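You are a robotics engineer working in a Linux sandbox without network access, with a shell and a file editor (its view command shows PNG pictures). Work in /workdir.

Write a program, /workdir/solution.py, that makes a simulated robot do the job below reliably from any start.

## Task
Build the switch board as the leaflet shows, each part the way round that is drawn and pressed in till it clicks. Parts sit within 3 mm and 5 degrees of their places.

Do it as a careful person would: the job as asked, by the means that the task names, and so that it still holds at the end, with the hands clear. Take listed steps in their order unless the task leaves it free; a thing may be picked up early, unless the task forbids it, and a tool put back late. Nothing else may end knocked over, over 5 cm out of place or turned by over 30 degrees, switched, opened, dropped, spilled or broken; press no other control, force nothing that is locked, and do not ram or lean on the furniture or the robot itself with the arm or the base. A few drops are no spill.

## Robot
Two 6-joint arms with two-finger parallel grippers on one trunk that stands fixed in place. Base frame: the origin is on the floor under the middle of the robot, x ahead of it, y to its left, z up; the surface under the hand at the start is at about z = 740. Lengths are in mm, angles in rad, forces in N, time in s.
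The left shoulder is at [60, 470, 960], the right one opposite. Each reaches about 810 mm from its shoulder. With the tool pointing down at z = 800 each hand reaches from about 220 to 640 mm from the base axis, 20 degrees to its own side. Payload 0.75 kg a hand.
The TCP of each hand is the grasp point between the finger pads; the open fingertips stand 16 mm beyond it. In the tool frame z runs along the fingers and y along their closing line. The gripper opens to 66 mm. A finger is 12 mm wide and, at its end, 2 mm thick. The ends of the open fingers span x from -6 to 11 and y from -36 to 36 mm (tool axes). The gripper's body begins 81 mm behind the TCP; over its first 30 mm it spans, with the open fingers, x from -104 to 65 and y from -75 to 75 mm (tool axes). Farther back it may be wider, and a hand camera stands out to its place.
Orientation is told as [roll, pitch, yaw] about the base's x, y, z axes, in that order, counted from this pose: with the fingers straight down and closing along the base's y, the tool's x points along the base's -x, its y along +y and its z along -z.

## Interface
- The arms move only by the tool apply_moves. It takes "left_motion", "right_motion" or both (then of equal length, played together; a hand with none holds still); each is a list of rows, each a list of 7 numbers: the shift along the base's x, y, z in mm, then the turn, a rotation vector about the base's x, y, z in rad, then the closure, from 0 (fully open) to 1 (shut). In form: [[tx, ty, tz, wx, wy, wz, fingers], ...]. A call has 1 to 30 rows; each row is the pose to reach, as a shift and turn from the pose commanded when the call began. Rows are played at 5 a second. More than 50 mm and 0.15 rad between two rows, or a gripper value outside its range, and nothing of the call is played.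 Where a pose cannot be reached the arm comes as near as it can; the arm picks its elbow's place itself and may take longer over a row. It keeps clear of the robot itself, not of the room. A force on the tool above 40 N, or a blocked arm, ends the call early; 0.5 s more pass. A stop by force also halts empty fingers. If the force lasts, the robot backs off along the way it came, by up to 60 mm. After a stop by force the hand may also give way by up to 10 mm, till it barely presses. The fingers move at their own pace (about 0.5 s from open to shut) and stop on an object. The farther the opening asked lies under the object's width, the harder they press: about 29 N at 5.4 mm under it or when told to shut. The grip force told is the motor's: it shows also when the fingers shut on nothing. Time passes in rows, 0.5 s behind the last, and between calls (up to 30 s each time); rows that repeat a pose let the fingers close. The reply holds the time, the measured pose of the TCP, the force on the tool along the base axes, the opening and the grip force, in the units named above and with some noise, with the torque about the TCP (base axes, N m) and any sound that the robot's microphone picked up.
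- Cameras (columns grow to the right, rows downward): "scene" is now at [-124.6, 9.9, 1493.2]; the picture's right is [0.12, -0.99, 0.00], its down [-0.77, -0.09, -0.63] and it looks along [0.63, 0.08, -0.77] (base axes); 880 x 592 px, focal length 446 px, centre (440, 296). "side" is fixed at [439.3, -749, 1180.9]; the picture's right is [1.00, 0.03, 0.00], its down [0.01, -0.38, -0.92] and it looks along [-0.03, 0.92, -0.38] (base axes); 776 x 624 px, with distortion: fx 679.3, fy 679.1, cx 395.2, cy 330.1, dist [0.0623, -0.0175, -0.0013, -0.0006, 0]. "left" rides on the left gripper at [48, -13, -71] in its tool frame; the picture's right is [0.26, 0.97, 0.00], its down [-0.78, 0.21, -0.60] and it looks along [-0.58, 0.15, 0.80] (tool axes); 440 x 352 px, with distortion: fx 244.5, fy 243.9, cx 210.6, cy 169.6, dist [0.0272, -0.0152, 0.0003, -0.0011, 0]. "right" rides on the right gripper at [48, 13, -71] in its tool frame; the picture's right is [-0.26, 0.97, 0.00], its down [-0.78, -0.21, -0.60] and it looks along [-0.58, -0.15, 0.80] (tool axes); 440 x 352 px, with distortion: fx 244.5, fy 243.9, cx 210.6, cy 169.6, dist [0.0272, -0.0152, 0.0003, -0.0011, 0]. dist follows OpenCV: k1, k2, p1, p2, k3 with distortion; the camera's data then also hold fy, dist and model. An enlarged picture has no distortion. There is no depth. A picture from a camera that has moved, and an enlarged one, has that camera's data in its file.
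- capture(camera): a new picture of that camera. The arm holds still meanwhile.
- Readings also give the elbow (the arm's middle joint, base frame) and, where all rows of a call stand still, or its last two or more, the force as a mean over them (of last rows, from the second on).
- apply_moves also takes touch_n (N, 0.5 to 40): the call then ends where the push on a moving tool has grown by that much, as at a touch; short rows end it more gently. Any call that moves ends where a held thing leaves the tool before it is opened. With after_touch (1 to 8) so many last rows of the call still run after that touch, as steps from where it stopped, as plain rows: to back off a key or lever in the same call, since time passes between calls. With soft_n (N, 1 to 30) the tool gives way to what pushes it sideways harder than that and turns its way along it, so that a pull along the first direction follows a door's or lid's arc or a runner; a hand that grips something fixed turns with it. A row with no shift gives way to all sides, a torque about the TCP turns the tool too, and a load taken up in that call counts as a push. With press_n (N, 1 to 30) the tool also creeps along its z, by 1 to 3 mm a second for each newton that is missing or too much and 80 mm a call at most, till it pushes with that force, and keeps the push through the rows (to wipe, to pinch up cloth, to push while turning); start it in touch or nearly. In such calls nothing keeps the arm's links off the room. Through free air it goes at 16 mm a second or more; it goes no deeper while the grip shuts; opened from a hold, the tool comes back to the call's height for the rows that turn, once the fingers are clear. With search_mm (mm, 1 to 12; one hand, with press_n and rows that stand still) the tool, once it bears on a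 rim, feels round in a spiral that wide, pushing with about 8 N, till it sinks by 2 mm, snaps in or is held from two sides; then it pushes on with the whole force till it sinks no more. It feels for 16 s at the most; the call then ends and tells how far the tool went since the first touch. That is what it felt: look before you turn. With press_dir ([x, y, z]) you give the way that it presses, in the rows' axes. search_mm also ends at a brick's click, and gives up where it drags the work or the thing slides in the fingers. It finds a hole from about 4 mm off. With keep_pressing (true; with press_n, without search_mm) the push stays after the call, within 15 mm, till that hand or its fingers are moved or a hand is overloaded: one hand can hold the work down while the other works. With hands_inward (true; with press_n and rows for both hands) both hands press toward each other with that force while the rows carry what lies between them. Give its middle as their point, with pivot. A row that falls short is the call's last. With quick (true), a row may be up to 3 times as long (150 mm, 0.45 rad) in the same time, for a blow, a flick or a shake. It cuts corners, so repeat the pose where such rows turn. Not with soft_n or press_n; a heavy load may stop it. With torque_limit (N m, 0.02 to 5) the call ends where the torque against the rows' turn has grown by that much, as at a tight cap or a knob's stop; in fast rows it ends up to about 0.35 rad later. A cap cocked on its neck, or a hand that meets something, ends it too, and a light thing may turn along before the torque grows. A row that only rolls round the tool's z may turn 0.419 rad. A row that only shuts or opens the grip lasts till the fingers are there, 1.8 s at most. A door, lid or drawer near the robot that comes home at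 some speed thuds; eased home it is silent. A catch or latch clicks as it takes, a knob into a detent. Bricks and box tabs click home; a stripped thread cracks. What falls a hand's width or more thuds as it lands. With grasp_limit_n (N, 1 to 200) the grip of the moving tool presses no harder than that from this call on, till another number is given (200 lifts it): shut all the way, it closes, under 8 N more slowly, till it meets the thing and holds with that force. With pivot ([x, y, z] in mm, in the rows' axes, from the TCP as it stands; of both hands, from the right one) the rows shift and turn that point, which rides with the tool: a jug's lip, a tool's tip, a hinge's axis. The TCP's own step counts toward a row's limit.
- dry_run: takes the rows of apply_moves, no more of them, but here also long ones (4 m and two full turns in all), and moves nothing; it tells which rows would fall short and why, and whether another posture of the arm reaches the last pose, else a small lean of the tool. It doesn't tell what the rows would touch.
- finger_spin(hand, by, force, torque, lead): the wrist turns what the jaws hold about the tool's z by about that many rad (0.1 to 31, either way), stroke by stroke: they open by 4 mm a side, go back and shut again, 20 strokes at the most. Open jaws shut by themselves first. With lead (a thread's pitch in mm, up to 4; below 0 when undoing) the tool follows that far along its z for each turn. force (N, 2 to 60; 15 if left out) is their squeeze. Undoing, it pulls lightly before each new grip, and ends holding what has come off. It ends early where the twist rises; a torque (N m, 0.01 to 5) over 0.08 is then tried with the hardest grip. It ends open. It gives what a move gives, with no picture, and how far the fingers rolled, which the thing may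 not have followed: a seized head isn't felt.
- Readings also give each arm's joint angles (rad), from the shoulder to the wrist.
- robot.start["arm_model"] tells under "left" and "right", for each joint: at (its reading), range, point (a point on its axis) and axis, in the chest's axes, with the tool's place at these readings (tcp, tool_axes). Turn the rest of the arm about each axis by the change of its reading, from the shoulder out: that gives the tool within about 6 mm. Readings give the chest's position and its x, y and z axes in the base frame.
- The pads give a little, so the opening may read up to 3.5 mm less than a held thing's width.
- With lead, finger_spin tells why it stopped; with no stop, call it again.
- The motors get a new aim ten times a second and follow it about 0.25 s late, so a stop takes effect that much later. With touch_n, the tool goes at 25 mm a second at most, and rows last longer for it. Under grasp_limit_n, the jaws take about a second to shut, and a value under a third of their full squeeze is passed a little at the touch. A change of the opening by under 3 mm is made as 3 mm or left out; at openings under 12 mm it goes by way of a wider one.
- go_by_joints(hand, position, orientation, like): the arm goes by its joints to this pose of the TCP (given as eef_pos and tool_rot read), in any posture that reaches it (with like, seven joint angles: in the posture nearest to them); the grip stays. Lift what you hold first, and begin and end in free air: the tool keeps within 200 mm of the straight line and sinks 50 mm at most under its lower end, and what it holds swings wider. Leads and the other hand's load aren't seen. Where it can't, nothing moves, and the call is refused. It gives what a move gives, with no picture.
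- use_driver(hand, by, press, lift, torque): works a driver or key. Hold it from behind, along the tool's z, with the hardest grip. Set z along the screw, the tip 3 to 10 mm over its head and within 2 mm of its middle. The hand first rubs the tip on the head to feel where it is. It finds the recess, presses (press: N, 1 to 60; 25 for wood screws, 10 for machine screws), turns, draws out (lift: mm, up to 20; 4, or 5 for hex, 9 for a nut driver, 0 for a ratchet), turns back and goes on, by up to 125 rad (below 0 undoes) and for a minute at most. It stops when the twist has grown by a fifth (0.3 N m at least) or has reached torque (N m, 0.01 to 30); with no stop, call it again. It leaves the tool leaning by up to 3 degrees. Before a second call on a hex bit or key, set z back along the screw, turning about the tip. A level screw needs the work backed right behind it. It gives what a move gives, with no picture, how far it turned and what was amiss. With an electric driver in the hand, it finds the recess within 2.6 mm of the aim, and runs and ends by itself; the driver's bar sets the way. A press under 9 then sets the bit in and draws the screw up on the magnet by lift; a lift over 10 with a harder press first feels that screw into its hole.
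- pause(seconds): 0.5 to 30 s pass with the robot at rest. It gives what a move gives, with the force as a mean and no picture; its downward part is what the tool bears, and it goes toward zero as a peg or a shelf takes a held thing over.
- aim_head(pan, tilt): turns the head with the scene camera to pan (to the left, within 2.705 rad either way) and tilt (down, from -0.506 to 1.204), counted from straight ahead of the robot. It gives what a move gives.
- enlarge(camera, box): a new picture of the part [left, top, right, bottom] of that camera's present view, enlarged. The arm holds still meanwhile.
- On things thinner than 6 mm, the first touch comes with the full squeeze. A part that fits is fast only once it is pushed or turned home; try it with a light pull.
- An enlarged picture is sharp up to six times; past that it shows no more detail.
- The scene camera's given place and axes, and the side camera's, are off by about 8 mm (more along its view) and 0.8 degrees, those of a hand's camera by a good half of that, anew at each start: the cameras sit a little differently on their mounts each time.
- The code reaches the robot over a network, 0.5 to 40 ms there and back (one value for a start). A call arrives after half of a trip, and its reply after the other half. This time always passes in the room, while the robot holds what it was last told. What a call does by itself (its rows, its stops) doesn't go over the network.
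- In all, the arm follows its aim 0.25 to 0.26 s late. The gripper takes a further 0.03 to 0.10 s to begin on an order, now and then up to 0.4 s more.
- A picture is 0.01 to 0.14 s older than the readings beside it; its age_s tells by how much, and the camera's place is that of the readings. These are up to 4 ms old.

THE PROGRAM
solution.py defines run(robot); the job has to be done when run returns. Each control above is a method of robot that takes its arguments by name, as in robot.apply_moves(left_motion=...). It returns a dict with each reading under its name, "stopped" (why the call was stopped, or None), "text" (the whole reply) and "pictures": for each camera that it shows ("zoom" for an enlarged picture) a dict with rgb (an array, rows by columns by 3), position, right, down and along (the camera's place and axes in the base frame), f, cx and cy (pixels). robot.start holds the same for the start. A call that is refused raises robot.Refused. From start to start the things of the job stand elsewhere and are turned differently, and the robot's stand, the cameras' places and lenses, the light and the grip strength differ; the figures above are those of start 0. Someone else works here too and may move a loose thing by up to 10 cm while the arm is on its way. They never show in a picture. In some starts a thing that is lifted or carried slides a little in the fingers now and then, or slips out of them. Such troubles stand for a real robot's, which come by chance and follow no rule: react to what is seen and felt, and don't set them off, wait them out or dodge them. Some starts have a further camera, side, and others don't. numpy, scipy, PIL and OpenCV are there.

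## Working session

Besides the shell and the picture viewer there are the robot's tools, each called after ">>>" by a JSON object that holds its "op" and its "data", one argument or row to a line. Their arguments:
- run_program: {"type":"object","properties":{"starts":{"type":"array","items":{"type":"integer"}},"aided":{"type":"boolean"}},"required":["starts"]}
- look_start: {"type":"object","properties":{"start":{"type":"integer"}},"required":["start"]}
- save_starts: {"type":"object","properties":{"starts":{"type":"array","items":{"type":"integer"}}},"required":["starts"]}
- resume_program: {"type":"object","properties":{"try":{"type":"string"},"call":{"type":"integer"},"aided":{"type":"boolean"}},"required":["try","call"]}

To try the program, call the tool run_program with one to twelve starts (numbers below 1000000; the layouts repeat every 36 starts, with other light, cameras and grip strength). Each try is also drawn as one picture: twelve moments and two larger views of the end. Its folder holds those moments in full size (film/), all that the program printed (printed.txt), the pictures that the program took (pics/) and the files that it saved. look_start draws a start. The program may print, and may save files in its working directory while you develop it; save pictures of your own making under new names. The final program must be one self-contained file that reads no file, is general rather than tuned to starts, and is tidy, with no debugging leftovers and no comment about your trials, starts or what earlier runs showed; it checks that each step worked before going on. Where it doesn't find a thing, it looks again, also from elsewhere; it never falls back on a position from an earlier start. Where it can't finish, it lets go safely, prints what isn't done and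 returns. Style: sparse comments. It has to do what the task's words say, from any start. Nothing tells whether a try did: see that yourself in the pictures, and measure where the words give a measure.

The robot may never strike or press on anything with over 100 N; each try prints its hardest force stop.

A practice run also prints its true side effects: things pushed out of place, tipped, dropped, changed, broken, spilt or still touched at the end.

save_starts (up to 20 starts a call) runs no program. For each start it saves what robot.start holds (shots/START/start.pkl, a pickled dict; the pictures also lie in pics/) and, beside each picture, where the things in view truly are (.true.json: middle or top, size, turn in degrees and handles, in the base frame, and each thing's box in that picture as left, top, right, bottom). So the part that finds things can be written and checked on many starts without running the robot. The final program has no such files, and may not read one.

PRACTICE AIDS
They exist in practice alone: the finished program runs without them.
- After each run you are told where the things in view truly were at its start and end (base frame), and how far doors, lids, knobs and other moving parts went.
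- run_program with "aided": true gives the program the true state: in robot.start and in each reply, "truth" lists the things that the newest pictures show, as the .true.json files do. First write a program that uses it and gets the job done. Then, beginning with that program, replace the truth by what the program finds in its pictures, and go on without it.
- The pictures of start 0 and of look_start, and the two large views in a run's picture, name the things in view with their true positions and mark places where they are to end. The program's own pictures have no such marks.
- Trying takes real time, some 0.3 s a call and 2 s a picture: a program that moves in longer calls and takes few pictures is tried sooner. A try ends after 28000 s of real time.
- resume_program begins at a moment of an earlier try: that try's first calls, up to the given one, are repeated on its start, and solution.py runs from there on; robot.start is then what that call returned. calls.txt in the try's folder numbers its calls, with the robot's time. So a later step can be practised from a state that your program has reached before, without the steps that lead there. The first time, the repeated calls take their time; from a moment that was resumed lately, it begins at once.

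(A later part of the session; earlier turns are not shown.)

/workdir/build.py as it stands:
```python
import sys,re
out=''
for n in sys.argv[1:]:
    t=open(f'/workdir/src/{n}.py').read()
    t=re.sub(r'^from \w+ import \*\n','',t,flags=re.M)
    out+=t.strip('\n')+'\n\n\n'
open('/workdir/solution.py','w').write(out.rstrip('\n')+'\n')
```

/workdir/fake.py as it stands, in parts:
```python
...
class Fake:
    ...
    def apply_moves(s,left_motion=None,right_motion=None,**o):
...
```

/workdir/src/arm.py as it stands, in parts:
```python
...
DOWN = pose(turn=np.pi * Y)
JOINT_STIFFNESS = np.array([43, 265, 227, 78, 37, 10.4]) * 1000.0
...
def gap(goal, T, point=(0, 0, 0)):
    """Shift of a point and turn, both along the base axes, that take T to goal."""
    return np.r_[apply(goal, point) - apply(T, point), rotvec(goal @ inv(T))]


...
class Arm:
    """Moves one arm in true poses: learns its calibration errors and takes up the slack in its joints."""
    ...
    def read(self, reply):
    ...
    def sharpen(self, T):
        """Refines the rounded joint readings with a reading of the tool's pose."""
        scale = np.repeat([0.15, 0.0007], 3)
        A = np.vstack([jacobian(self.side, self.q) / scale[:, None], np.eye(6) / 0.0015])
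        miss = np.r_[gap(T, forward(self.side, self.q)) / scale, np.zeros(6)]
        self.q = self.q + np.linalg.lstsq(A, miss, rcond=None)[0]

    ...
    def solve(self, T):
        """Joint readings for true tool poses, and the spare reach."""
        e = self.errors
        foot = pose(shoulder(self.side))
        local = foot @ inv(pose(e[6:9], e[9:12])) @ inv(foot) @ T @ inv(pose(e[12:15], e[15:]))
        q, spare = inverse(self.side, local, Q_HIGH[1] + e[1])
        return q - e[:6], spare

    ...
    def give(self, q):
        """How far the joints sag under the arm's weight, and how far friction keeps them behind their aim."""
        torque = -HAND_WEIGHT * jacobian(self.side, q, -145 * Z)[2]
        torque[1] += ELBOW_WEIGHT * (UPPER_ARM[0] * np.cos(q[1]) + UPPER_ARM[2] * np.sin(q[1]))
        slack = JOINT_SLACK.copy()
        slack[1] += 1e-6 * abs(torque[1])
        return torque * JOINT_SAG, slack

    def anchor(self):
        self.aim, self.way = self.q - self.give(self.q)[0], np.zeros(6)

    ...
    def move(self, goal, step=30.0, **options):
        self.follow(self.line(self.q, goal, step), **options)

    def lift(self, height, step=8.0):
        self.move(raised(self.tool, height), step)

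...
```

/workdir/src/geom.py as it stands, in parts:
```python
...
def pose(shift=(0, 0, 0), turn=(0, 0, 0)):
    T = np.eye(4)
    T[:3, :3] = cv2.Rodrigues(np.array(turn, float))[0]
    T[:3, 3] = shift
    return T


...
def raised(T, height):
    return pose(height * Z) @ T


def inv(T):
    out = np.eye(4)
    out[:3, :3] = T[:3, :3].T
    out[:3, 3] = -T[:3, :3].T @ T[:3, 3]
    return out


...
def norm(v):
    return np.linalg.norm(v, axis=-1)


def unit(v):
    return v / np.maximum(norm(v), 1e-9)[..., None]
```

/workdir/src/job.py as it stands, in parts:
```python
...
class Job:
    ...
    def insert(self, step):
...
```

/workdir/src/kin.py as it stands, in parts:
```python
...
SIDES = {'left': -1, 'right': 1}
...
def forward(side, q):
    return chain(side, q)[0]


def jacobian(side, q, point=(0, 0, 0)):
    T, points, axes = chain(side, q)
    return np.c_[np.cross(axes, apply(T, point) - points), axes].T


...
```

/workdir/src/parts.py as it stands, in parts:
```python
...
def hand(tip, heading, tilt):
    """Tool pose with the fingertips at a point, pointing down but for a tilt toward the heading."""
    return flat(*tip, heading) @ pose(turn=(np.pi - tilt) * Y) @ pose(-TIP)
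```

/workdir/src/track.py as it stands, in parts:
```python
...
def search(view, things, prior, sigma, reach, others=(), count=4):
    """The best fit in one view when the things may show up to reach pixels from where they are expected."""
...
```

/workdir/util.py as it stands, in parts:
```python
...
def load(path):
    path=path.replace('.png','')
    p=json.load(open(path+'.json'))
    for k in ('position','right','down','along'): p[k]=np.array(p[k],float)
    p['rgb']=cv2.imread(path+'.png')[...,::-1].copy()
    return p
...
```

```bash
cd /workdir && grep -A200 "STEP neutral" runs/014_start7/printed.txt | grep -E "line|down" | sed -n 1,24p | tr -s ' ' | cut -c1-90; cat > tmp/a.py <<'E'
import glob,re,numpy as np
np.set_printoptions(precision=2,suppress=True,linewidth=200)
R=[]
for d in sorted(glob.glob('runs/014_*')):
    L=open(d+'/printed.txt').read().split('\n'); n=0
    for a,b in zip(L,L[1:]):
        if a.startswith('STEP'): kind=a[5:12]
        n=n+1 if ' line ' in a else 0
        if ' line ' in a and ' down ' in b:
            f=lambda s:np.array(re.search(r'\[(.*)\]',s)[1].split(),float); R.append((kind,n,f(a),f(b)))
print('lineups',np.bincount([r[1] for r in R]))
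for kind in sorted({r[0] for r in R}):
    A=np.array([r[2] for r in R if r[0]==kind]); B=np.array([r[3] for r in R if r[0]==kind]); dr=np.linalg.norm((B-A)[:,:2],axis=1); dz=(A-B)[:,2]
    print(kind,len(A),'h',np.percentile(A[:,2],[10,50,90]),'err',np.percentile(np.linalg.norm(A[:,:2],axis=1),[50,90]),'drift blocked',np.percentile(np.r_[dr[dz<5.5],0],[50,90]),'free',np.percentile(np.r_[dr[dz>=5.5],0],[50,90]))
E
python3 tmp/a.py
```

```text
 line [ 0.5 0.1 7. 0.2 -0.3 -0.2]
 line [ 0.8 -0.1 7.1 0.2 -0.2 0.1]
 line [ 1.1 0.5 7.1 -0. -0.2 0.1]
 line [ 1.4 1.5 7.4 0.2 -0.4 -0.1]
 line [ 0.8 -1.3 8.2 0.1 -0.1 -0. ]
 line [-0.8 -0.2 8.3 0. 0.5 0.1]
 down (0, 0) [-4.9 -0.2 8.2 -0.6 0.9 -0. ] low 1.5
 down (0, 0) [-3.1 0.4 7.4 -0.2 0.5 -0.1] low 1.5
 down (0, 0) [-2.8 0.5 7.4 -0.3 0.5 0.2] low 1.5
 line [-0.6 0.6 9. -0.2 0.1 0.4]
 line [-0. 0.3 9.1 -0. -0.1 -0.1]
 down (0, 0) [-1.7 -1.5 7.4 -0.3 0.7 -0.2] low 1.5
 down (0, 0) [-1.5 -1.5 7.3 -0.4 0.6 -0.2] low 1.5
 down (0, 0) [-1.5 -1.5 7.3 -0.4 0.6 -0.3] low 1.5
 line [-3.4 -1.6 15.4 -0.3 0.9 0. ]
 line [ 0.9 1. 9.7 0.1 -0.3 0.1]
 line [ 2. -0.1 8.1 -0. -0.5 -0. ]
 line [-0.5 -1.6 8.2 -0.1 0.3 0.1]
 line [-0.6 0.7 8.3 0.2 -0.1 -0.2]
 line [-1.1 0.4 8.4 0.1 0.1 -0.3]
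 down (1.2, 0) [-2.9 0.4 7.7 -0.6 0.8 0.3] low 1.5
 down (1.2, 0) [-2.9 0.4 7.7 -0.6 0.8 0.2] low 1.5
 down (1.2, 0) [-2.6 0.4 7.8 -0.6 0.6 -0. ] low 1.5
 line [-0.7 0.5 13.6 -0.2 0.4 -0. ]
lineups [ 0 49 56 55 42 35 95]
aerial  34 h [19.5  21.2  22.54] err [0.67 1.59] drift blocked [1.87 4.27] free [1.71 2.54]
bell pu 52 h [19.1  20.4  21.67] err [0.86 2.53] drift blocked [1.52 2.62] free [0.72 2.96]
cover [ 5 h [10.62 13.2  15.  ] err [0.61 1.68] drift blocked [0.81 1.84] free [0.18 0.32]
earth l 19 h [ 8.62  9.8  12.04] err [0.41 0.92] drift blocked [1.82 4.33] free [1.27 4.62]
frame [ 7 h [7.98 8.7  9.46] err [0.58 0.84] drift blocked [0.68 1.73] free [0.82 1.74]
fuse ba 8 h [19.11 20.25 21.38] err [0.55 0.88] drift blocked [2.24 3.18] free [0.61 1.43]
fuse ca 63 h [ 8.24 10.9  13.72] err [0.58 1.57] drift blocked [1.75 3.48] free [1.06 2.96]
knob [- 4 h [11.07 13.1  14.43] err [0.41 0.6 ] drift blocked [0. 0.] free [0.32 1.14]
neon [  4 h [18.12 18.95 21.39] err [0.68 0.93] drift blocked [0.4  0.73] free [0.99 1.64]
neutral 35 h [ 8.02  9.1  10.26] err [0.51 1.06] drift blocked [1.86 3.94] free [0.67 1.57]
outlet  9 h [19.32 19.9  20.5 ] err [0.42 0.56] drift blocked [1.24 1.67] free [0.54 1.32]
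regulat 4 h [19.32 19.8  20.98] err [0.36 0.56] drift blocked [0.54 0.97] free [0.68 1.04]
switch  88 h [18.4 20.7 22.6] err [0.5  1.47] drift blocked [2.28 4.18] free [1.05 2.18]
```

```bash
cd /workdir && cat > an23.py <<'E'
from lv import *
import re
np.set_printoptions(precision=2)
rows=[]
for d in sorted(sum([glob.glob(f'runs/{a}_*') for a in sys.argv[1:]],[])):
    L=[e for e in pickle.load(open(d+'/log.pkl','rb')) if 'goal' in e]
    for side in SIDES:
        M=[e for e in L if e['side']==side]
        for a,b in zip(M,M[1:]):
            if a['free'] and b['free']: rows.append((d[-9:]+side,a,b))
dq=np.array([b['goal']-b['start'] for _,a,b in rows])*1e3; err=np.array([b['q']-b['goal'] for _,a,b in rows])*1e3; way=np.array([b['way'] for _,a,b in rows]); pw=np.array([a['way'] for _,a,b in rows])
pm=np.array([(a['q']-a['start'])*a['way'] for _,a,b in rows])*1e3; pbig=np.array([abs(a['q']-a['start']).max() for _,a,b in rows])*1e3>40
name=np.array([r[0] for r in rows]); small=abs(dq).max(1)<40
for j in range(6):
    s=f'j{j} '
    for lab,m in (('cont',(abs(dq[:,j])>1)&(way[:,j]==pw[:,j])&small&~pbig),('cont after big',(abs(dq[:,j])>1)&(way[:,j]==pw[:,j])&small&pbig),('rev',(way[:,j]!=pw[:,j])&small),('still',(abs(dq[:,j])<1)&small),('big',~small&(abs(dq[:,j])>5))):
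        e=(err*way)[m,j]; s+=f'| {lab} {m.sum()} {np.percentile(e,[10,50,90]).round(1)}'
    print(s)
for n in np.unique(name)[:12]:
    print(n,[np.round(np.median(np.r_[(err*way)[(name==n)&small&(way[:,j]!=pw[:,j]),j],0]),1).item() for j in range(6)])
print(rows[50][2]['text'][:600])
E
python3 an23.py 014; sed -n 60,64p runs/014_start7/calls.txt | cut -c1-400
```

```text
j0 | cont 474 [-3.9 -1.3  1.5]| cont after big 128 [-2.2 -0.1  1.8]| rev 651 [-2.1 -0.4  2.1]| still 776 [-0.5  0.6  2.1]| big 731 [-4.5 -0.   3.5]
j1 | cont 1058 [-6.7 -2.   1.8]| cont after big 328 [-6.9 -1.3  3.1]| rev 371 [-12.8  -3.7  -0.5]| still 270 [-0.6  0.6  2.2]| big 994 [-13.8  -4.5   3.3]
j2 | cont 688 [-5.4 -0.5  6.4]| cont after big 229 [-6.   0.3  5.6]| rev 755 [-5.7 -1.   5.7]| still 355 [-0.7  1.   5.2]| big 943 [-16.9  -2.7   7. ]
j3 | cont 657 [-4.5 -0.8  4.7]| cont after big 241 [-5.3 -0.2  5.6]| rev 770 [-4.4 -0.2  4.7]| still 359 [-1.4  1.   4.2]| big 911 [-9.6 -1.3  5.4]
j4 | cont 735 [-4.   0.5  6.9]| cont after big 288 [-6.7 -0.7  5.2]| rev 764 [-5.5 -0.2  6.6]| still 240 [-0.8  1.4  6.6]| big 1018 [-14.1  -1.1   8.9]
j5 | cont 617 [-4.1  0.3  6.1]| cont after big 250 [-5.5 -0.1  6.1]| rev 775 [-4.7 -0.1  5.4]| still 385 [-1.5  0.8  5.1]| big 981 [-10.1  -1.1   7.4]
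14_start0left [-0.5, -3.8, -0.0, 0.3, -0.3, 0.1]
14_start0right [-0.2, 0.0, -1.4, -0.6, 3.0, -0.7]
14_start1left [-0.5, -3.1, -0.6, -0.9, 0.1, -0.7]
14_start1right [-0.7, -4.7, 0.4, 0.1, 0.5, 1.3]
14_start3left [-1.3, -3.0, -1.7, -0.5, 1.0, -0.2]
14_start3right [0.0, -2.8, -1.3, 1.3, -0.5, 1.1]
14_start7left [-0.5, 0.0, 2.7, 0.0, 0.0, 0.8]
14_start7right [-0.1, -4.5, -1.3, -0.5, -0.4, -0.0]
time_s: 234.8
left_eef_pos: [554.6, 194.1, 779.0]
left_tool_rot: [-0.028, 0.284, 1.517]
left_contact_force: [13.7, -5.6, -7.7]
left_mean force: [11.22, -5.1, -7.85]
left_torque: [0.38, 0.7, -0.18]
left_opening: 12.9
left_grip_force: 28.8
left_joint angles: [0.419, 0.885, 0.0, 1.145, 0.305, 1.002, 1.787]
left_elbow: [307.1, 360.0, 1104.1]
right_eef_pos: [269.2, -600.2, 1051.7]
right_tool_rot: [-0.035, 0.009, -0.054]
right_contact_force: [-0.6, -0.5, 0.1]
right_mean force: [0.23, -0.24, 0.02]
right_torque: [0.0, 0.01, -0.01]
right_opening: 66.0
right_grip_force: 0.0
right_joint angles: [-0.529, 
60 125.9 s apply_moves
61 127.0 s apply_moves
62 127.0 s enlarge
63 128.7 s apply_moves
64 130.2 s apply_moves
```

```bash
cd /workdir && cat > an24.py <<'E'
from lv import *
import re
np.set_printoptions(precision=1)
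def series(d,side):
    L=[e for e in pickle.load(open(d+'/log.pkl','rb')) if 'goal' in e and e['side']==side]; a=Arm.__new__(Arm); a.side=side
    for e in L:
        sag,slack=a.give(e['q']); lead=e['aim']+sag-e['q']; moved=(e['q']-e['start'])*e['way']>.002; e['sag'],e['slack']=sag,slack
        e['aim2']=e['aim']+(.7*(np.where(moved,e['way']*slack,np.clip(lead,-slack,slack))-lead) if e['free'] else 0)
        e['t']=float(e['text'].split()[1]); g=lambda n:np.array(eval(re.search(side+'_'+n+r': (\[.*?\])',e['text'])[1])); e['raw']=np.delete(g('joint angles'),2); e['F']=g('contact_force'); e['M']=g('torque')
    return L
if __name__=='__main__':
  L=series('runs/014_start7','right')
  i=[k for k,e in enumerate(L) if e['tag']=='insert'][0]
  for a,b in zip(L[i+1:i+26],L[i+2:]):
    tau=jacobian('right',b['q']).T@np.r_[b['F'],b['M']*1000]
    print(b['t'],int(b['free']),'cmd',((b['aim']-a['aim2'])*1e3).round().astype(int),'dq',((b['q']-a['q'])*1e3).round().astype(int),'raw',((b['raw']-a['raw'])*1e3).round().astype(int),'tau/k',(tau/JOINT_STIFFNESS*1e3).round().astype(int))
E
python3 an24.py
```

```text
104.7 1 cmd [ 21 -41  47 -37 -81  15] dq [ 16  -5  45 -32 -80  13] raw [ 16  -5  45 -32 -80  14] tau/k [-29   0 -19   2 -73   4]
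105.8 1 cmd [ 0 -5  3  6 -2 -9] dq [ 1 -2  3  0 -3 -6] raw [ 0 -2  4 -1 -3 -5] tau/k [-14   6  -6  -1 -38   3]
107.0 1 cmd [-5 -3  1  2 -1 -1] dq [-2 -2  4  6 -2 -6] raw [-2  0  3  7 -2 -7] tau/k [-14   3 -14   3 -61   3]
108.1 1 cmd [  1  -2 -12  -6   9   8] dq [-1  0 -2 -5  6  7] raw [ 0 -2 -2 -6  5  9] tau/k [-1 17 13 -5  9  0]
109.2 1 cmd [  5  -1   0   6 -12  -7] dq [ 5  0 -2 -1 -6  4] raw [ 6  0 -1  0 -5  2] tau/k [-14  14   9  -5  13   0]
110.4 1 cmd [-8  0 10  2 -1 -5] dq [ -3  -2   5   2 -10  -9] raw [ -4  -1   5   2 -11  -7] tau/k [-12   3 -20   3 -82  -1]
112.1 0 cmd [ -1  46 -11   6 -10  -6] dq [ -6   5  -7  12  -7 -13] raw [ -5   5  -7  12  -7 -14] tau/k [ 8 -3  5 -1 35 -6]
113.6 0 cmd [ 5 -1 12 -7 14  7] dq [ 2  0  0 -7  6  8] raw [ 2  0  0 -7  6  8] tau/k [-11 -15 -16   3 -43  -8]
114.8 0 cmd [ 0  4  2 -1 -7  0] dq [-1  0  1  2  1 -7] raw [-2  0  2  2  1 -7] tau/k [-19 -21 -24   3 -48  -8]
115.9 0 cmd [ 0  4  2 -1  1  0] dq [ 1 -1  1 -1 -2  5] raw [ 2 -2  1 -2 -3  6] tau/k [-23 -29 -36   9 -81  -3]
117.6 1 cmd [ -3 -75 -26  -5  35  11] dq [  0 -21  -8  -3  37  13] raw [  0 -21  -8  -3  37  12] tau/k [-12  16  10  -5  -4   4]
119.1 1 cmd [-13  35  22  40 -19 -43] dq [-11   0   8  27 -10 -33] raw [-11   0   8  28  -9 -33] tau/k [  2 -10 -13   4 -25  -3]
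120.8 1 cmd [ 17 -34  41 -11 -70  -6] dq [ 10  -1  42   3 -72 -23] raw [  9  -2  41   2 -72 -23] tau/k [-18   3 -18   3 -71   0]
121.9 1 cmd [ 2 -1  0 -5  0 16] dq [ 3 -1  0 -6  1 16] raw [ 3  0  1 -6  0 16] tau/k [-15   7  -9   1 -47   3]
123.6 0 cmd [  0  47   1  11 -19 -15] dq [  3   2   7   6 -24  -4] raw [  4   2   6   7 -22  -5] tau/k [-17 -16 -11   2  -5  -5]
124.8 0 cmd [-5 -1 -8 -7 14  3] dq [-1  1 -1  2  2 -2] raw [-2  0  1  2  0 -2] tau/k [10 -9 -4  3  0 -3]
125.9 0 cmd [ 0  4  2 -1  2  0] dq [0 0 0 1 0 0] raw [0 0 0 2 0 0] tau/k [  1 -15 -13   5 -21  -1]
127.0 0 cmd [ 0  4  2 -1  2  0] dq [-1  0  0 -4  5 -3] raw [ 0  0  0 -5  5 -2] tau/k [ 10 -14  -6   3   0   0]
128.7 1 cmd [  1 -78  -9  -8  24  20] dq [  0 -24  -4 -11  29  19] raw [  0 -24  -5 -11  29  18] tau/k [ 5 17 12 -4  6  2]
130.2 1 cmd [ 14  45 -16 -43  12  36] dq [ 12   2 -15 -44  10  42] raw [ 11   2 -14 -44   9  41] tau/k [14  3 19 -2 65  4]
132.1 1 cmd [  0  20  -3 -15 -14   9] dq [  0  14  -5 -16 -11   7] raw [  1  15  -5 -15 -10   7] tau/k [-6 -4  2  0 24  1]
133.4 1 cmd [-5  8 10  5 12  0] dq [-3 10  1  1 12 -1] raw [-1  9  2  2 12  0] tau/k [  5  -8  -8   2 -16  -4]
134.5 1 cmd [  6   1   0   0 -13   0] dq [ 2  3  1  4 -2  0] raw [ 0  3  0  3 -2 -1] tau/k [ 0 -8 -3  0 13 -6]
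135.7 1 cmd [  0   0 -10  -7  -5   0] dq [  2   1  -1  -2 -12  -2] raw [  3   2  -2  -2 -12   0] tau/k [ 2  1 10 -1 45  3]
137.2 1 cmd [ -7 -29   0  -1  12   1] dq [-3  1 -3 -6  9  9] raw [-3  0 -2 -5  9  8] tau/k [18  7  3  0 -5 -4]
```

```bash
cd /workdir && cat > src/x9.py <<'E'
from job import *
def run(robot):
    import pickle
    out=[]
    for side in SIDES:
        arm=Arm(robot,side,collections.Counter())
        def rec(name,r): out.append(dict(side=side,name=name,text=r['text'],t=r['time_s'],**{k:np.array(r[side+'_'+k]) for k in ('eef_pos','tool_rot','joint angles','contact_force','torque')}))
        home=hand((500,-200*SIDES[side],900),0.55*SIDES[side],0.4)
        tests=[('zero',0,2,{}),('pause',0,0,{}),('.2',.2,2,{}),('1',1,2,{}),('1x6',1,6,{}),('4',4,3,{}),('touch',1,2,dict(touch_n=35)),('soft',1,2,dict(soft_n=30)),('press',0,1,dict(press_n=1,press_dir=[0,0,-1])),('quick',1,2,dict(quick=True)),('other',0,2,{})]
        for name,step,n,o in tests:
            arm.anchor(); arm.move(raised(home,25)); arm.move(home,6); rec(name,arm.reply)
            for k in range(5 if name=='press' else 14):
                try:
                    s=side if name!='other' else [x for x in SIDES if x!=side][0]
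                    r=robot.pause(seconds=1) if n==0 else robot.apply_moves(**{s+'_motion':[[0,0,-step,0,0,0,0]]*n},**o)
                except robot.Refused as e: print(name,e); break
                rec(name,r); arm.read(r)
                if r[side+'_eef_pos'][2]<840: break
        arm.anchor(); arm.lift(100,30); arm.move(hand((280, -500 * SIDES[side], 1030), 0, 0))
    pickle.dump(out,open('log.pkl','wb'))
E
python3 build.py geom track parts kin arm survey world plan job x9
```

```text
(no output)
```

>>> {"op": "run_program", "data": {
  "starts": [7]
}}

```text
start 7: the program ran to its end; ended at 395 s after 338 calls; force stops 0; side effects: none; picture: runs/017_start7/film.png
truly, at the start (base frame, mm): neutral link middle [326.0, -371.0, 751.0], turned -24.0 degrees; earth link middle [285.0, -119.0, 751.0], turned 116.0 degrees; grid frame middle [565.0, 44.0, 758.0], turned -85.0 degrees; three-pin outlet middle [371.0, -193.0, 754.0], turned -118.0 degrees; three-pin outlet middle [295.0, -440.0, 754.0], turned -88.0 degrees; fan regulator middle [327.0, 50.0, 759.0], turned 110.0 degrees; light switch middle [400.0, 29.0, 756.0], turned 16.0 degrees; light switch middle [338.0, -599.0, 756.0], turned 165.0 degrees; light switch middle [281.0, 230.0, 756.0], turned 18.0 degrees; light switch middle [313.0, -262.0, 756.0], turned 58.0 degrees; light switch middle [397.0, -654.0, 756.0], turned 98.0 degrees; light switch middle [297.0, -510.0, 756.0], turned -9.0 degrees; fuse base middle [667.0, -302.0, 754.0], turned 21.0 degrees; neon indicator middle [399.0, 97.0, 754.0], turned -168.0 degrees; bell push middle [383.0, -424.0, 756.0], turned -83.0 degrees; aerial outlet middle [394.0, -87.0, 757.0], turned 124.0 degrees
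truly, at the end (base frame, mm): neutral link middle [326.0, -371.0, 751.0], turned -24.0 degrees; earth link middle [285.0, -119.0, 751.0], turned 116.0 degrees; grid frame middle [565.0, 44.0, 758.0], turned -85.0 degrees; three-pin outlet middle [371.0, -193.0, 754.0], turned -118.0 degrees; three-pin outlet middle [295.0, -440.0, 754.0], turned -88.0 degrees; fan regulator middle [327.0, 50.0, 759.0], turned 110.0 degrees; light switch middle [400.0, 29.0, 756.0], turned 16.0 degrees; light switch middle [338.0, -599.0, 756.0], turned 165.0 degrees; light switch middle [281.0, 230.0, 756.0], turned 18.0 degrees; light switch middle [313.0, -262.0, 756.0], turned 58.0 degrees; light switch middle [397.0, -654.0, 756.0], turned 98.0 degrees; light switch middle [297.0, -510.0, 756.0], turned -9.0 degrees; fuse base middle [667.0, -302.0, 754.0], turned 21.0 degrees; neon indicator middle [399.0, 97.0, 754.0], turned -168.0 degrees; bell push middle [383.0, -424.0, 756.0], turned -83.0 degrees; aerial outlet middle [394.0, -87.0, 757.0], turned 124.0 degrees
```

```bash
cd /workdir && cat > an25.py <<'E'
from lv import *
O=pickle.load(open(sys.argv[1]+'/log.pkl','rb'))
for (side,name),g in itertools.groupby(O,lambda e:(e['side'],e['name'])):
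    g=list(g); P=np.array([np.r_[e['eef_pos'],e['tool_rot']*1e3] for e in g]); d=np.diff(P,axis=0)[2:]
    A=[]
    for e in g:
        a=Arm.__new__(Arm); a.side=side; a.q=np.delete(e['joint angles'],2); a.sharpen(pose(e['eef_pos'],Rotation.from_euler('xyz',e['tool_rot']).as_rotvec())@DOWN); A.append(a.q*1e3)
    dq=np.diff(A,axis=0)[2:]; c=dq-dq.mean(0)
    print(side[0],name,len(g),'dt',round(g[-1]['t']-g[-2]['t'],1),'mean',d.mean(0),'sd',d.std(0),'q sd',dq.std(0),'ac',((c[1:]*c[:-1]).mean(0)/c.var(0))[3:])
    if side=='left' and name in sys.argv[2:]: print((P-P[0]).T)
E
python3 an25.py runs/017_start7 zero 1 press
```

```text
l zero 15 dt 1.0 mean [-0.1  0.  -0.3  0.2  0.2 -0.1] sd [0.1 0.2 0.6 0.8 1.2 0.3] q sd [0.2 0.2 2.5 1.4 3.4 1.2] ac [-0.1 -0.1 -0.1]
[[ 0.  -0.1 -0.2 -0.3 -0.6 -0.7 -0.8 -1.  -1.1 -1.2 -1.2 -1.2 -1.2 -1.3 -1.3]
 [ 0.   0.  -0.2 -0.2  0.4  0.4  0.4  0.2  0.1  0.1  0.   0.  -0.1 -0.1 -0.2]
 [ 0.  -0.3 -0.7 -1.  -3.3 -3.6 -3.8 -3.9 -4.1 -4.2 -4.3 -4.3 -4.4 -4.5 -4.6]
 [ 0.   0.   0.   0.   3.   3.   3.   3.   3.   3.   3.   3.   3.   3.   3. ]
 [ 0.   0.   0.   2.  -1.  -1.   0.   0.   0.   0.   0.   0.   0.   0.   2. ]
 [ 0.   0.  -2.  -2.  -2.  -2.  -2.  -2.  -2.  -2.  -2.  -2.  -2.  -2.  -3. ]]
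l pause 15 dt 1.5 mean [-0.1  0.1 -0.3  0.1  0.4  0. ] sd [0.1 0.1 0.1 0.3 0.8 0. ] q sd [0.1 0.4 0.3 0.3 0.7 0.2] ac [-0.2 -0.3 -0.3]
l .2 15 dt 1.0 mean [-0.1  0.1 -0.3  0.2  0.3  0. ] sd [0.2 0.1 0.3 0.6 1.1 0. ] q sd [0.2 0.3 0.9 0.4 1.  0.4] ac [-0.  -0.1  0.3]
l 1 15 dt 0.9 mean [ 0. -0. -1.  0.  0.  0.] sd [0.3 0.2 0.4 0.  1.4 0. ] q sd [0.3 1.1 1.4 0.  1.5 0.2] ac [ 0.1 -0.5 -0.4]
[[  0.    0.   -0.8  -0.8  -0.7  -0.5  -0.4  -1.1  -1.   -0.7  -0.7  -0.3  -0.6  -0.4  -0.3]
 [  0.   -0.8  -0.3  -0.2  -0.3  -0.7  -0.7  -0.6  -0.3  -0.5  -0.7  -0.8  -0.7  -0.8  -0.7]
 [  0.   -1.1  -2.9  -4.6  -4.8  -5.8  -6.4  -7.6  -8.5  -9.5 -10.7 -11.7 -12.5 -14.1 -14.8]
 [  0.    0.   -1.   -1.   -1.   -1.   -1.   -1.   -1.   -1.   -1.   -1.   -1.   -1.   -1. ]
 [  0.    0.    2.    4.    4.    2.    2.    2.    4.    2.    2.    2.    2.    4.    2. ]
 [  0.    0.    0.    0.    0.    0.    0.    0.    0.    0.    0.    0.    0.    0.    0. ]]
l 1x6 15 dt 1.7 mean [ 0.   0.  -1.  -0.4 -0.3  0.4] sd [0.3 0.2 0.6 1.  1.2 0.8] q sd [0.7 1.2 2.1 1.7 2.2 1.9] ac [0.3 0.2 0. ]
l 4 15 dt 1.1 mean [-0.1 -0.  -4.   0.  -0.1 -0.2] sd [0.2 0.2 0.3 0.  0.8 0.6] q sd [0.2 1.3 1.6 0.1 1.5 0.4] ac [ 0.  -0.3 -0.3]
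l touch 15 dt 0.9 mean [ 0.   0.  -1.1  0.   0.1  0. ] sd [0.4 0.2 0.5 0.  1.4 0. ] q sd [0.3 1.2 1.3 0.  1.5 0.2] ac [-0.1 -0.4  0.1]
l soft 15 dt 0.9 mean [-0.1 -0.  -1.   0.   0.2 -0.1] sd [0.2 0.1 0.5 0.  0.7 0.5] q sd [0.3 1.  0.8 0.1 1.2 0.5] ac [-0.4 -0.8 -0.4]
l press 6 dt 0.7 mean [ 0.  -0.1 -0.4  0.   0.   0. ] sd [0.  0.  0.1 0.  0.  0. ] q sd [0.1 0.3 0.2 0.  0.1 0.1] ac [-0.9 -0.  -1. ]
[[ 0.   0.3  0.2  0.2  0.2  0.2]
 [ 0.   0.1  0.2  0.1  0.1  0. ]
 [ 0.  -1.  -1.3 -1.7 -1.9 -2.4]
 [ 0.   0.   0.   0.   0.   0. ]
 [ 0.  -1.   0.   0.   0.   0. ]
 [ 0.  -3.  -2.  -2.  -2.  -2. ]]
l quick 15 dt 0.9 mean [ 0.  0. -1.  0.  0.  0.] sd [0.3 0.2 0.5 0.  1.2 0. ] q sd [0.2 1.  1.5 0.1 1.1 0.2] ac [-0.1  0.1 -0.6]
l other 15 dt 0.9 mean [-0.1 -0.  -0.2  0.   0.3  0. ] sd [0.1 0.1 0.1 0.  0.7 0. ] q sd [0.2 0.2 0.4 0.  0.7 0.2] ac [-0.  -0.2 -0.1]
r zero 15 dt 0.9 mean [-0.1 -0.1 -0.2  0.   0.4 -0.2] sd [0.1 0.1 0.1 0.  0.8 0.6] q sd [0.1 0.5 0.6 0.1 0.6 0.5] ac [-0.   0.3 -0.2]
r pause 15 dt 1.5 mean [-0.1 -0.  -0.3  0.   0.4  0. ] sd [0.1 0.1 0.1 0.  0.8 0. ] q sd [0.2 0.3 0.5 0.1 0.7 0.2] ac [-0.1 -0.8  0.1]
r .2 15 dt 1.0 mean [-0.  -0.  -0.2  0.   0.2  0. ] sd [0.1 0.1 0.1 0.  1.1 0.4] q sd [0.2 0.2 0.5 0.1 1.1 0.4] ac [-0.1 -0.2  0.4]
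r 1 15 dt 0.9 mean [ 0.1 -0.  -1.   0.  -0.2  0.1] sd [0.3 0.3 0.4 0.  1.5 0.8] q sd [0.2 1.  1.5 0.2 1.6 0.6] ac [-0.2 -0.2  0.1]
r 1x6 15 dt 1.7 mean [-0.   0.  -0.9  0.  -0.1  0. ] sd [0.1 0.1 0.5 0.  1.4 0. ] q sd [0.2 1.2 0.9 0.2 1.6 0.3] ac [-0.  -0.1  0.3]
r 4 15 dt 1.1 mean [ 0.1 -0.  -3.9  0.  -0.3  0. ] sd [0.5 0.3 0.5 0.  1.4 0. ] q sd [0.2 1.4 2.3 0.2 1.9 0.4] ac [-0.2 -0.3 -0.2]
r touch 15 dt 1.0 mean [-0.   0.1 -1.   0.   0.1  0.3] sd [0.3 0.2 0.2 0.4 0.5 0.7] q sd [0.4 0.7 0.7 0.3 0.7 0.5] ac [ 0.  -0.1 -0.2]
r soft 15 dt 0.9 mean [-0.  -0.  -1.   0.1  0.   0. ] sd [0.2 0.2 0.4 0.3 1.2 0. ] q sd [0.3 0.7 1.3 0.2 1.5 0.3] ac [-0.1 -0.5 -0.4]
r press 6 dt 0.7 mean [-0.2 -0.2 -1.   0.   1.   0. ] sd [0.1 0.  0.6 0.  0.8 0. ] q sd [0.1 1.3 0.4 0.  1.2 0.1] ac [-0.7 -0.3 -0.6]
r quick 15 dt 0.9 mean [-0.   0.  -1.   0.1  0.2  0. ] sd [0.2 0.1 0.4 0.3 1.  0. ] q sd [0.3 1.  1.  0.3 1.6 0.5] ac [ 0.  -0.2 -0.1]
r other 15 dt 0.9 mean [-0.  -0.1 -0.2  0.   0.3 -0.2] sd [0.1 0.1 0.1 0.4 0.7 0.6] q sd [0.1 0.2 0.4 0.4 0.4 0.6] ac [ 0.  -0.3 -0. ]
```

```bash
cd /workdir && cat > tmp/a.py <<'E'
import sys; sys.path.insert(0,'.')
from an24 import *
R=[]
for d in glob.glob('runs/014_*'):
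  for side in SIDES:
    L=series(d,side)
    for a,b in zip(L,L[1:]):
        if a['free'] and b['free'] and abs(b['aim']-a['aim2']).max()<.06 and abs(a['q']-a['start']).max()<.04 and b['t']-a['t']<3:
            g=gap(forward(side,b['aim']),forward(side,a['aim2'])); J=jacobian(side,b['aim'])
            lead=lambda e:(jacobian(side,e['q']).T@np.r_[e['F'],e['M']*1000])/JOINT_STIFFNESS
            R.append((g,np.linalg.inv(J),b['aim']-a['aim2'],b['q']-a['q'],lead(b)-lead(a),b['way']*b['slack']-a['way']*a['slack']))
g,Ji,cmd,dq,dl,ds=map(np.array,zip(*R)); print(len(g))
res=(dq-cmd+ds)*1e3; sd=lambda r:(np.median(abs(r-np.median(r,0)),0)*1.48).round(2)
print('plain',sd(res))
for mm in (.001,.1,1):
  for rad in (.001,.005,.01,.01745,.02):
    q=np.repeat([mm,rad],3); e=np.einsum('nij,nj->ni',Ji,(g/q).round()*q-g)*1e3; print(mm,rad,sd(res-e))
for j in (3,5):
  o=np.argsort(cmd[:,j]); print(j,[(round(np.median(cmd[i,j])*1e3),round(float(np.median(dq[i,j]-cmd[i,j]))*1e3,1),float(sd(1e3*(dq-cmd)[i])[j].round(1))) for i in np.array_split(o,14)])
o=np.argsort(norm(g[:,3:])); print([(round(np.median(norm(g[i,3:]))*1e3,1).item(),float(sd(res[i])[5])) for i in np.array_split(o,10)])
E
python3 tmp/a.py
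```

```text
1662
plain [1.3 2.8 3.2 3.2 4.1 3.6]
0.001 0.001 [1.3 2.7 3.4 3.2 4.3 3.5]
0.001 0.005 [1.4 3.1 4.1 3.7 4.6 4. ]
0.001 0.01 [1.9 3.5 5.6 5.  6.5 5.5]
0.001 0.01745 [2.2 4.3 7.4 6.6 8.5 7.7]
0.001 0.02 [2.4 4.7 7.8 6.9 9.  8.3]
0.1 0.001 [1.3 2.7 3.3 3.2 4.3 3.5]
0.1 0.005 [1.4 3.  4.  3.7 4.7 4. ]
0.1 0.01 [1.8 3.5 5.7 5.  6.5 5.5]
0.1 0.01745 [2.2 4.3 7.4 6.6 8.6 7.6]
0.1 0.02 [2.4 4.7 7.8 6.9 9.  8.3]
1 0.001 [1.5 3.2 4.2 3.2 4.4 3.7]
1 0.005 [1.6 3.3 4.8 3.7 5.  4.2]
1 0.01 [1.9 3.7 6.1 5.  6.6 5.6]
1 0.01745 [2.3 4.7 7.5 6.7 8.6 7.8]
1 0.02 [2.4 4.9 7.9 6.9 9.  8.2]
3 [(-17, 2.4, 5.5), (-8, 2.8, 4.1), (-6, 4.2, 3.1), (-4, 1.2, 3.6), (-2, 0.2, 2.4), (-1, 0.2, 2.0), (0, -0.2, 1.9), (0, -0.3, 2.4), (1, 0.2, 2.9), (3, -1.0, 2.9), (5, -3.1, 3.3), (6, -2.9, 3.4), (8, -2.3, 3.8), (18, -2.8, 4.6)]
5 [(-16, 3.0, 5.4), (-9, 2.1, 5.4), (-7, 3.2, 4.4), (-6, 2.4, 4.6), (-2, -0.2, 2.9), (-1, -0.4, 2.5), (0, 0.1, 2.0), (0, -0.5, 2.1), (1, 0.5, 2.4), (2, 2.0, 4.6), (5, -1.6, 4.2), (7, -3.3, 4.0), (10, -3.0, 5.3), (20, -3.7, 5.8)]
[(2.7, 2.6), (4.9, 2.85), (6.6, 3.75), (8.2, 3.21), (9.9, 3.1), (11.9, 3.47), (14.4, 3.42), (18.4, 4.6), (28.5, 4.35), (39.8, 4.15)]
```

```bash
cd /workdir && cat > src/x9.py <<'E'
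from job import *
def run(robot):
    import pickle
    out=[]
    for side in ['left']:
        arm=Arm(robot,side,collections.Counter())
        def rec(name,r,c=np.zeros(6)): out.append(dict(side=side,name=name,c=c,text=r['text'],t=r['time_s'],**{k:np.array(r[side+'_'+k]) for k in ('eef_pos','tool_rot','joint angles','contact_force','torque')}))
        home=hand((500,-200*SIDES[side],900),0.55*SIDES[side],0.4); z=home[:3,2]; y=home[:3,1]; O=np.zeros(3)
        R=lambda a,ax=z,t=O:np.r_[t,a*ax/1000]
        tests=[('roll2',[R(2)]*24,2),('roll7',[R(7)]*12,2),('roll20,0,0',[R(20),R(0),R(0)]*4,2),('roll2+t',[R(2,z,-Z)]*20,2),('roll8,t,t,t',[R(8),R(0,z,-Z),R(0,z,-Z),R(0,z,-Z)]*5,2),
               ('roll2x8',[R(2)]*14,8),('pitch2',[R(2,y)]*24,2),('y.3',[R(0,z,.3*y)]*24,2),('y1',[R(0,z,y)]*12,2),('y-1',[R(0,z,y)]*6+[R(0,z,-y)]*10,2),('x1',[R(0,z,np.cross(y,Z))]*10+[R(0,z,-np.cross(y,Z))]*12,2),('rollrev',[R(3)]*8+[R(-3)]*12,2)]
        for name,cs,n in tests:
            arm.anchor(); arm.move(raised(home,25)); arm.move(home,6); rec(name,arm.reply)
            for c in cs:
                r=robot.apply_moves(**{side+'_motion':[[*c.tolist(),0]]*n}); rec(name,r,c); arm.read(r)
    pickle.dump(out,open('log.pkl','wb'))
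E
python3 build.py geom track parts kin arm survey world plan job x9; cat > an25.py <<'E'
from lv import *
O=pickle.load(open(sys.argv[1]+'/log.pkl','rb'))
for (side,name),g in itertools.groupby(O,lambda e:(e['side'],e['name'])):
    g=list(g); T=[pose(e['eef_pos'],Rotation.from_euler('xyz',e['tool_rot']).as_rotvec())@DOWN for e in g]; C=np.array([e['c'] for e in g]); c=C[1]
    u=np.r_[0,0,0,1000*unit(c[3:])] if norm(c[3:]) else np.r_[unit(c[:3])*10,0,0,0]
    print(name,' '.join(f'{x:.0f}' for x in np.diff([gap(t,T[0])@u for t in T])))
E
```

```text
(no output)
```

>>> {"op": "run_program", "data": {
  "starts": [7]
}}

```text
start 7: the program ran to its end; ended at 261 s after 244 calls; force stops 0; side effects: none; picture: runs/018_start7/film.png
truly, at the start (base frame, mm): neutral link middle [326.0, -371.0, 751.0], turned -24.0 degrees; earth link middle [285.0, -119.0, 751.0], turned 116.0 degrees; grid frame middle [565.0, 44.0, 758.0], turned -85.0 degrees; three-pin outlet middle [371.0, -193.0, 754.0], turned -118.0 degrees; three-pin outlet middle [295.0, -440.0, 754.0], turned -88.0 degrees; fan regulator middle [327.0, 50.0, 759.0], turned 110.0 degrees; light switch middle [400.0, 29.0, 756.0], turned 16.0 degrees; light switch middle [338.0, -599.0, 756.0], turned 165.0 degrees; light switch middle [281.0, 230.0, 756.0], turned 18.0 degrees; light switch middle [313.0, -262.0, 756.0], turned 58.0 degrees; light switch middle [397.0, -654.0, 756.0], turned 98.0 degrees; light switch middle [297.0, -510.0, 756.0], turned -9.0 degrees; fuse base middle [667.0, -302.0, 754.0], turned 21.0 degrees; neon indicator middle [399.0, 97.0, 754.0], turned -168.0 degrees; bell push middle [383.0, -424.0, 756.0], turned -83.0 degrees; aerial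 outlet middle [394.0, -87.0, 757.0], turned 124.0 degrees
truly, at the end (base frame, mm): neutral link middle [326.0, -371.0, 751.0], turned -24.0 degrees; earth link middle [285.0, -119.0, 751.0], turned 116.0 degrees; grid frame middle [565.0, 44.0, 758.0], turned -85.0 degrees; three-pin outlet middle [371.0, -193.0, 754.0], turned -118.0 degrees; three-pin outlet middle [295.0, -440.0, 754.0], turned -88.0 degrees; fan regulator middle [327.0, 50.0, 759.0], turned 110.0 degrees; light switch middle [400.0, 29.0, 756.0], turned 16.0 degrees; light switch middle [338.0, -599.0, 756.0], turned 165.0 degrees; light switch middle [281.0, 230.0, 756.0], turned 18.0 degrees; light switch middle [313.0, -262.0, 756.0], turned 58.0 degrees; light switch middle [397.0, -654.0, 756.0], turned 98.0 degrees; light switch middle [297.0, -510.0, 756.0], turned -9.0 degrees; fuse base middle [667.0, -302.0, 754.0], turned 21.0 degrees; neon indicator middle [399.0, 97.0, 754.0], turned -168.0 degrees; bell push middle [383.0, -424.0, 756.0], turned -83.0 degrees; aerial outlet middle [394.0, -87.0, 757.0], turned 124.0 degrees
```

```bash
cd /workdir && python3 an25.py runs/018_start7
```

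```text
roll2 0 2 0 6 0 0 0 6 0 5 2 0 8 0 0 5 0 0 0 6 0 0 5 0
roll7 -0 8 7 10 6 -0 16 8 0 8 8 9
roll20,0,0 9 0 0 26 0 0 16 0 0 24 0 0
roll2+t 0 0 6 2 0 0 6 0 0 0 8 -0 8 -1 0 0 7 0 -1 -0
roll8,t,t,t 11 0 0 0 0 0 -0 1 9 0 -0 0 9 0 0 0 10 0 0 0
roll2x8 -0 8 -1 0 1 0 5 0 0 5 2 5 0 0
pitch2 -0 0 15 0 -1 0 6 0 -1 5 5 0 0 6 0 0 7 -0 0 5 2 -2 3 7
y.3 1 10 0 1 1 1 13 2 1 2 3 12 1 1 6 4 6 1 4 7 4 1 1 6
y1 0 1 0 16 11 7 1 20 5 15 4 14
y-1 0 -0 1 12 9 11 1 0 -4 -1 -16 -13 -17 -4 -6 -8
x1 -5 3 13 9 1 12 8 13 12 9 1 0 -1 -18 -13 -12 -13 -8 -21 -8 -8 -14
rollrev 0 0 7 3 0 9 0 0 0 0 0 -3 -4 0 -3 -4 -8 1 -6 0
```

```bash
cd /workdir && cat > tmp/a.py <<'E'
import sys; sys.path.insert(0,'.')
from lv import *
import re
O=pickle.load(open('runs/018_start7/log.pkl','rb'))
f=lambda A:' '.join(f'{x:.0f}' for x in A)
for (side,name),g in itertools.groupby(O,lambda e:(e['side'],e['name'])):
    g=list(g); T=[pose(e['eef_pos'],Rotation.from_euler('xyz',e['tool_rot']).as_rotvec())@DOWN for e in g]; C=np.array([e['c'] for e in g]); c=C[1]
    if name in('roll2','roll7','roll20,0,0','rollrev','pitch2'):
        u=unit(c[3:]); print(name,'lead',f(np.cumsum(C[:,3:]@u)*1e3-np.array([gap(t,T[0])[3:]@u*1e3 for t in T]))); print('   tq',f([e['torque']@u*100 for e in g]))
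    if name in('y.3','y1','y-1'):
        u=unit(c[:3]); F=np.array([eval(re.search(r'left_mean force: (\[.*?\])',e['text'])[1]) for e in g]); print(name,'lead',f(np.cumsum(C[:,:3]@u)*10-np.array([gap(t,T[0])[:3]@u*10 for t in T]))); print('   F',f(F@u*10))
print([l for l in O[5]['text'].splitlines() if not l.startswith(('left_','right_'))])
E
python3 tmp/a.py
```

```text
roll2 lead 0 2 2 4 -0 2 4 6 1 3 1 1 3 -3 -1 1 -2 -0 2 4 -1 1 3 1 3
   tq -5 -7 -8 -8 0 5 0 3 2 0 -9 -8 -5 2 1 3 -3 -1 0 -6 -6 -6 -6 -4 -6
roll7 lead 0 7 6 5 2 3 10 1 -0 7 6 4 2
   tq -3 -7 6 1 3 -11 -9 -3 5 0 5 5 2
roll20,0,0 lead 0 11 11 11 5 5 5 9 9 9 5 5 5
   tq 4 3 -1 3 -1 -2 -1 -8 -10 -10 2 4 4
pitch2 lead 0 2 4 -9 -7 -4 -2 -6 -4 -1 -4 -7 -5 -3 -7 -5 -3 -8 -6 -4 -7 -7 -3 -4 -9
   tq 7 9 14 -28 -32 -29 -30 -31 -31 -28 -27 -30 -27 -29 -31 -29 -28 -30 -35 -24 -30 -21 -18 -35 -30Traceback (most recent call last):
  File "/workdir/tmp/a.py", line 11, in <module>
    u=unit(c[:3]); F=np.array([eval(re.search(r'left_mean force: (\[.*?\])',e['text'])[1]) for e in g]); print(name,'lead',f(np.cumsum(C[:,:3]@u)*10-np.array([gap(t,T[0])[:3]@u*10 for t in T]))); print('   F',f(F@u*10))
                                    ~~~~~~~~~~~~~~~~~~~~~~~~~~~~~~~~~~~~~~~~~~~~~~~~~~^^^
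TypeError: 'NoneType' object is not subscriptable
```

```bash
cd /workdir && cat > tmp/a.py <<'E'
import sys; sys.path.insert(0,'.')
from lv import *
import re
O=pickle.load(open('runs/018_start7/log.pkl','rb'))
f=lambda A:' '.join(f'{x+0:.0f}'.replace('-0','0') for x in A)
for (side,name),g in itertools.groupby(O,lambda e:(e['side'],e['name'])):
    g=list(g); C=np.array([e['c'] for e in g]); A=[]; U=[]
    for e in g:
        a=Arm.__new__(Arm); a.side=side; a.q=np.delete(e['joint angles'],2); a.sharpen(pose(e['eef_pos'],Rotation.from_euler('xyz',e['tool_rot']).as_rotvec())@DOWN); A.append(a.q*1e3); J=jacobian(side,a.q); U.append(J.T@np.r_[e['contact_force'],e['torque']*1e3]/JOINT_STIFFNESS*1e3)
    A=np.array(A)-A[0]; U=np.array(U)
    if name in('roll2','roll7','y.3','y-1'):
        print(name,(np.linalg.solve(J,C[1])*1e3).round(2))
        for j in range(6): print(' q',j,f(A[:,j]))
        for j in (0,4,5): print(' t',j,f(U[:,j]))
print([l for l in O[5]['text'].splitlines() if not l.startswith(('left_','right_'))])
E
python3 tmp/a.py
```

```text
roll2 [ 0.  0. -0. -0.  0. -2.]
 q 0 0 0 2 2 2 2 2 2 1 2 2 3 3 4 4 4 4 4 4 4 4 4 4 4 3
 q 1 0 0 1 2 2 3 3 2 3 3 3 4 3 4 4 4 4 4 5 5 5 5 6 6 6
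 q 2 0 0 1 1 2 2 2 3 3 4 4 6 8 9 8 8 8 7 7 7 6 6 6 7 6
 q 3 0 0 0 -1 -1 -1 -1 -1 1 1 1 -1 -1 -1 -1 -1 -1 -1 -1 -1 0 0 0 0 0
 q 4 0 1 -2 -2 -3 -2 -2 -2 -2 -2 -5 -9 -9 -4 -3 -3 -2 -2 -2 -2 -2 -2 -2 -2 -3
 q 5 0 0 0 0 -6 -6 -6 -6 -14 -14 -18 -17 -18 -25 -25 -25 -30 -30 -30 -30 -37 -37 -37 -42 -42
 t 0 -12 -3 -19 -14 -4 -8 1 -14 4 -6 -5 -2 -11 1 5 9 2 5 2 -8 -11 -5 -11 -6 -1
 t 4 -10 -6 -2 -2 -6 1 5 1 0 1 -20 -14 -12 48 37 41 27 22 18 19 32 20 -8 -3 -7
 t 5 4 7 8 8 0 -4 0 -3 -2 -1 8 8 5 -2 -1 -3 3 1 0 6 5 6 6 4 6
roll7 [-0.   0.  -0.1  0.   0.1 -7. ]
 q 0 0 1 1 0 0 0 1 1 1 1 0 1 1
 q 1 0 1 2 2 2 3 3 3 3 3 5 4 4
 q 2 0 1 1 1 3 1 1 4 4 4 4 4 4
 q 3 0 -2 0 2 4 -4 -5 -3 0 0 2 4 3
 q 4 0 -2 0 -2 -2 1 1 -6 -6 -6 -5 -1 -2
 q 5 0 1 -7 -17 -29 -29 -28 -45 -55 -55 -66 -75 -84
 t 0 4 1 8 6 2 -9 2 1 -2 10 8 -1 2
 t 4 -10 17 -4 -6 21 34 33 -1 0 -11 -1 22 17
 t 5 3 7 -6 -1 -3 10 9 3 -5 0 -5 -5 -2
y.3 [-0.7  0.  -0.   0.4  0.  -0.9]
 q 0 0 0 -3 -3 -3 -3 -4 -7 -7 -7 -8 -8 -11 -11 -12 -13 -14 -15 -15 -16 -17 -18 -19 -19 -21
 q 1 0 0 0 0 -1 -1 -1 -2 -3 -3 -3 -3 -4 -4 -5 -5 -5 -5 -5 -6 -6 -6 -7 -7 -7
 q 2 0 0 0 0 1 2 2 3 4 4 4 4 5 5 5 6 6 6 6 6 6 6 6 6 6
 q 3 0 0 2 2 2 2 2 4 4 4 4 4 7 7 7 7 8 9 9 9 10 11 11 11 12
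 q 4 0 0 0 0 0 -2 -2 -3 -3 -2 -3 -2 -2 -3 -3 -3 -3 -4 -3 -3 -3 -3 -3 -2 -2
 q 5 0 0 -2 -3 -3 -3 -3 -8 -8 -8 -9 -9 -14 -14 -14 -16 -17 -18 -18 -20 -22 -23 -23 -24 -26
 t 0 8 14 14 22 2 19 14 12 9 2 -4 23 13 7 18 18 -2 9 11 18 7 1 11 16 13
 t 4 -61 -56 -52 -44 -45 -43 -42 -42 -40 -41 -38 -39 -47 -42 -39 -11 -34 -30 -32 -35 -2 -31 -29 -29 5
 t 5 -1 -2 -7 -2 -1 -5 0 1 -2 -1 -1 -4 -7 -1 0 -5 -4 -1 -4 1 -6 -4 -3 -3 -5
y-1 [-2.3 -0.   0.   1.3 -0.  -3.1]
 q 0 0 0 0 0 -3 -5 -8 -8 -8 -7 -7 -3 0 4 5 6 8
 q 1 0 0 0 0 1 0 1 1 2 2 2 3 3 3 3 3 3
 q 2 0 2 2 2 3 4 4 4 4 3 4 5 5 4 5 4 5
 q 3 0 0 0 0 2 3 5 5 5 3 3 1 0 -2 -3 -4 -6
 q 4 0 -2 -2 -2 -2 -3 -3 -2 -2 -2 -3 -4 -2 -2 -2 -3 -3
 q 5 0 0 0 -2 -6 -7 -11 -11 -11 -7 -7 -4 0 5 8 10 13
 t 0 -16 -10 4 12 15 10 -4 -3 1 -14 -11 -15 -19 -10 -5 -10 -4
 t 4 -13 -17 17 6 -1 1 -6 5 9 -15 -14 14 15 18 15 8 14
 t 5 2 1 2 -3 -4 -4 -4 2 1 6 4 1 4 -1 -1 0 0
['time_s: 9.8', "left joints allow a turn about the tool's z of: [2.967, -2.967]", 'chest position: [0.1, -0.0, 960.0]', 'chest axes: [[1.0, 0.0, 0.0], [0.0, 1.0, 0.0], [0.0, 0.0, 1.0]]', 'head pan, tilt: [-0.356, 0.81]']
```

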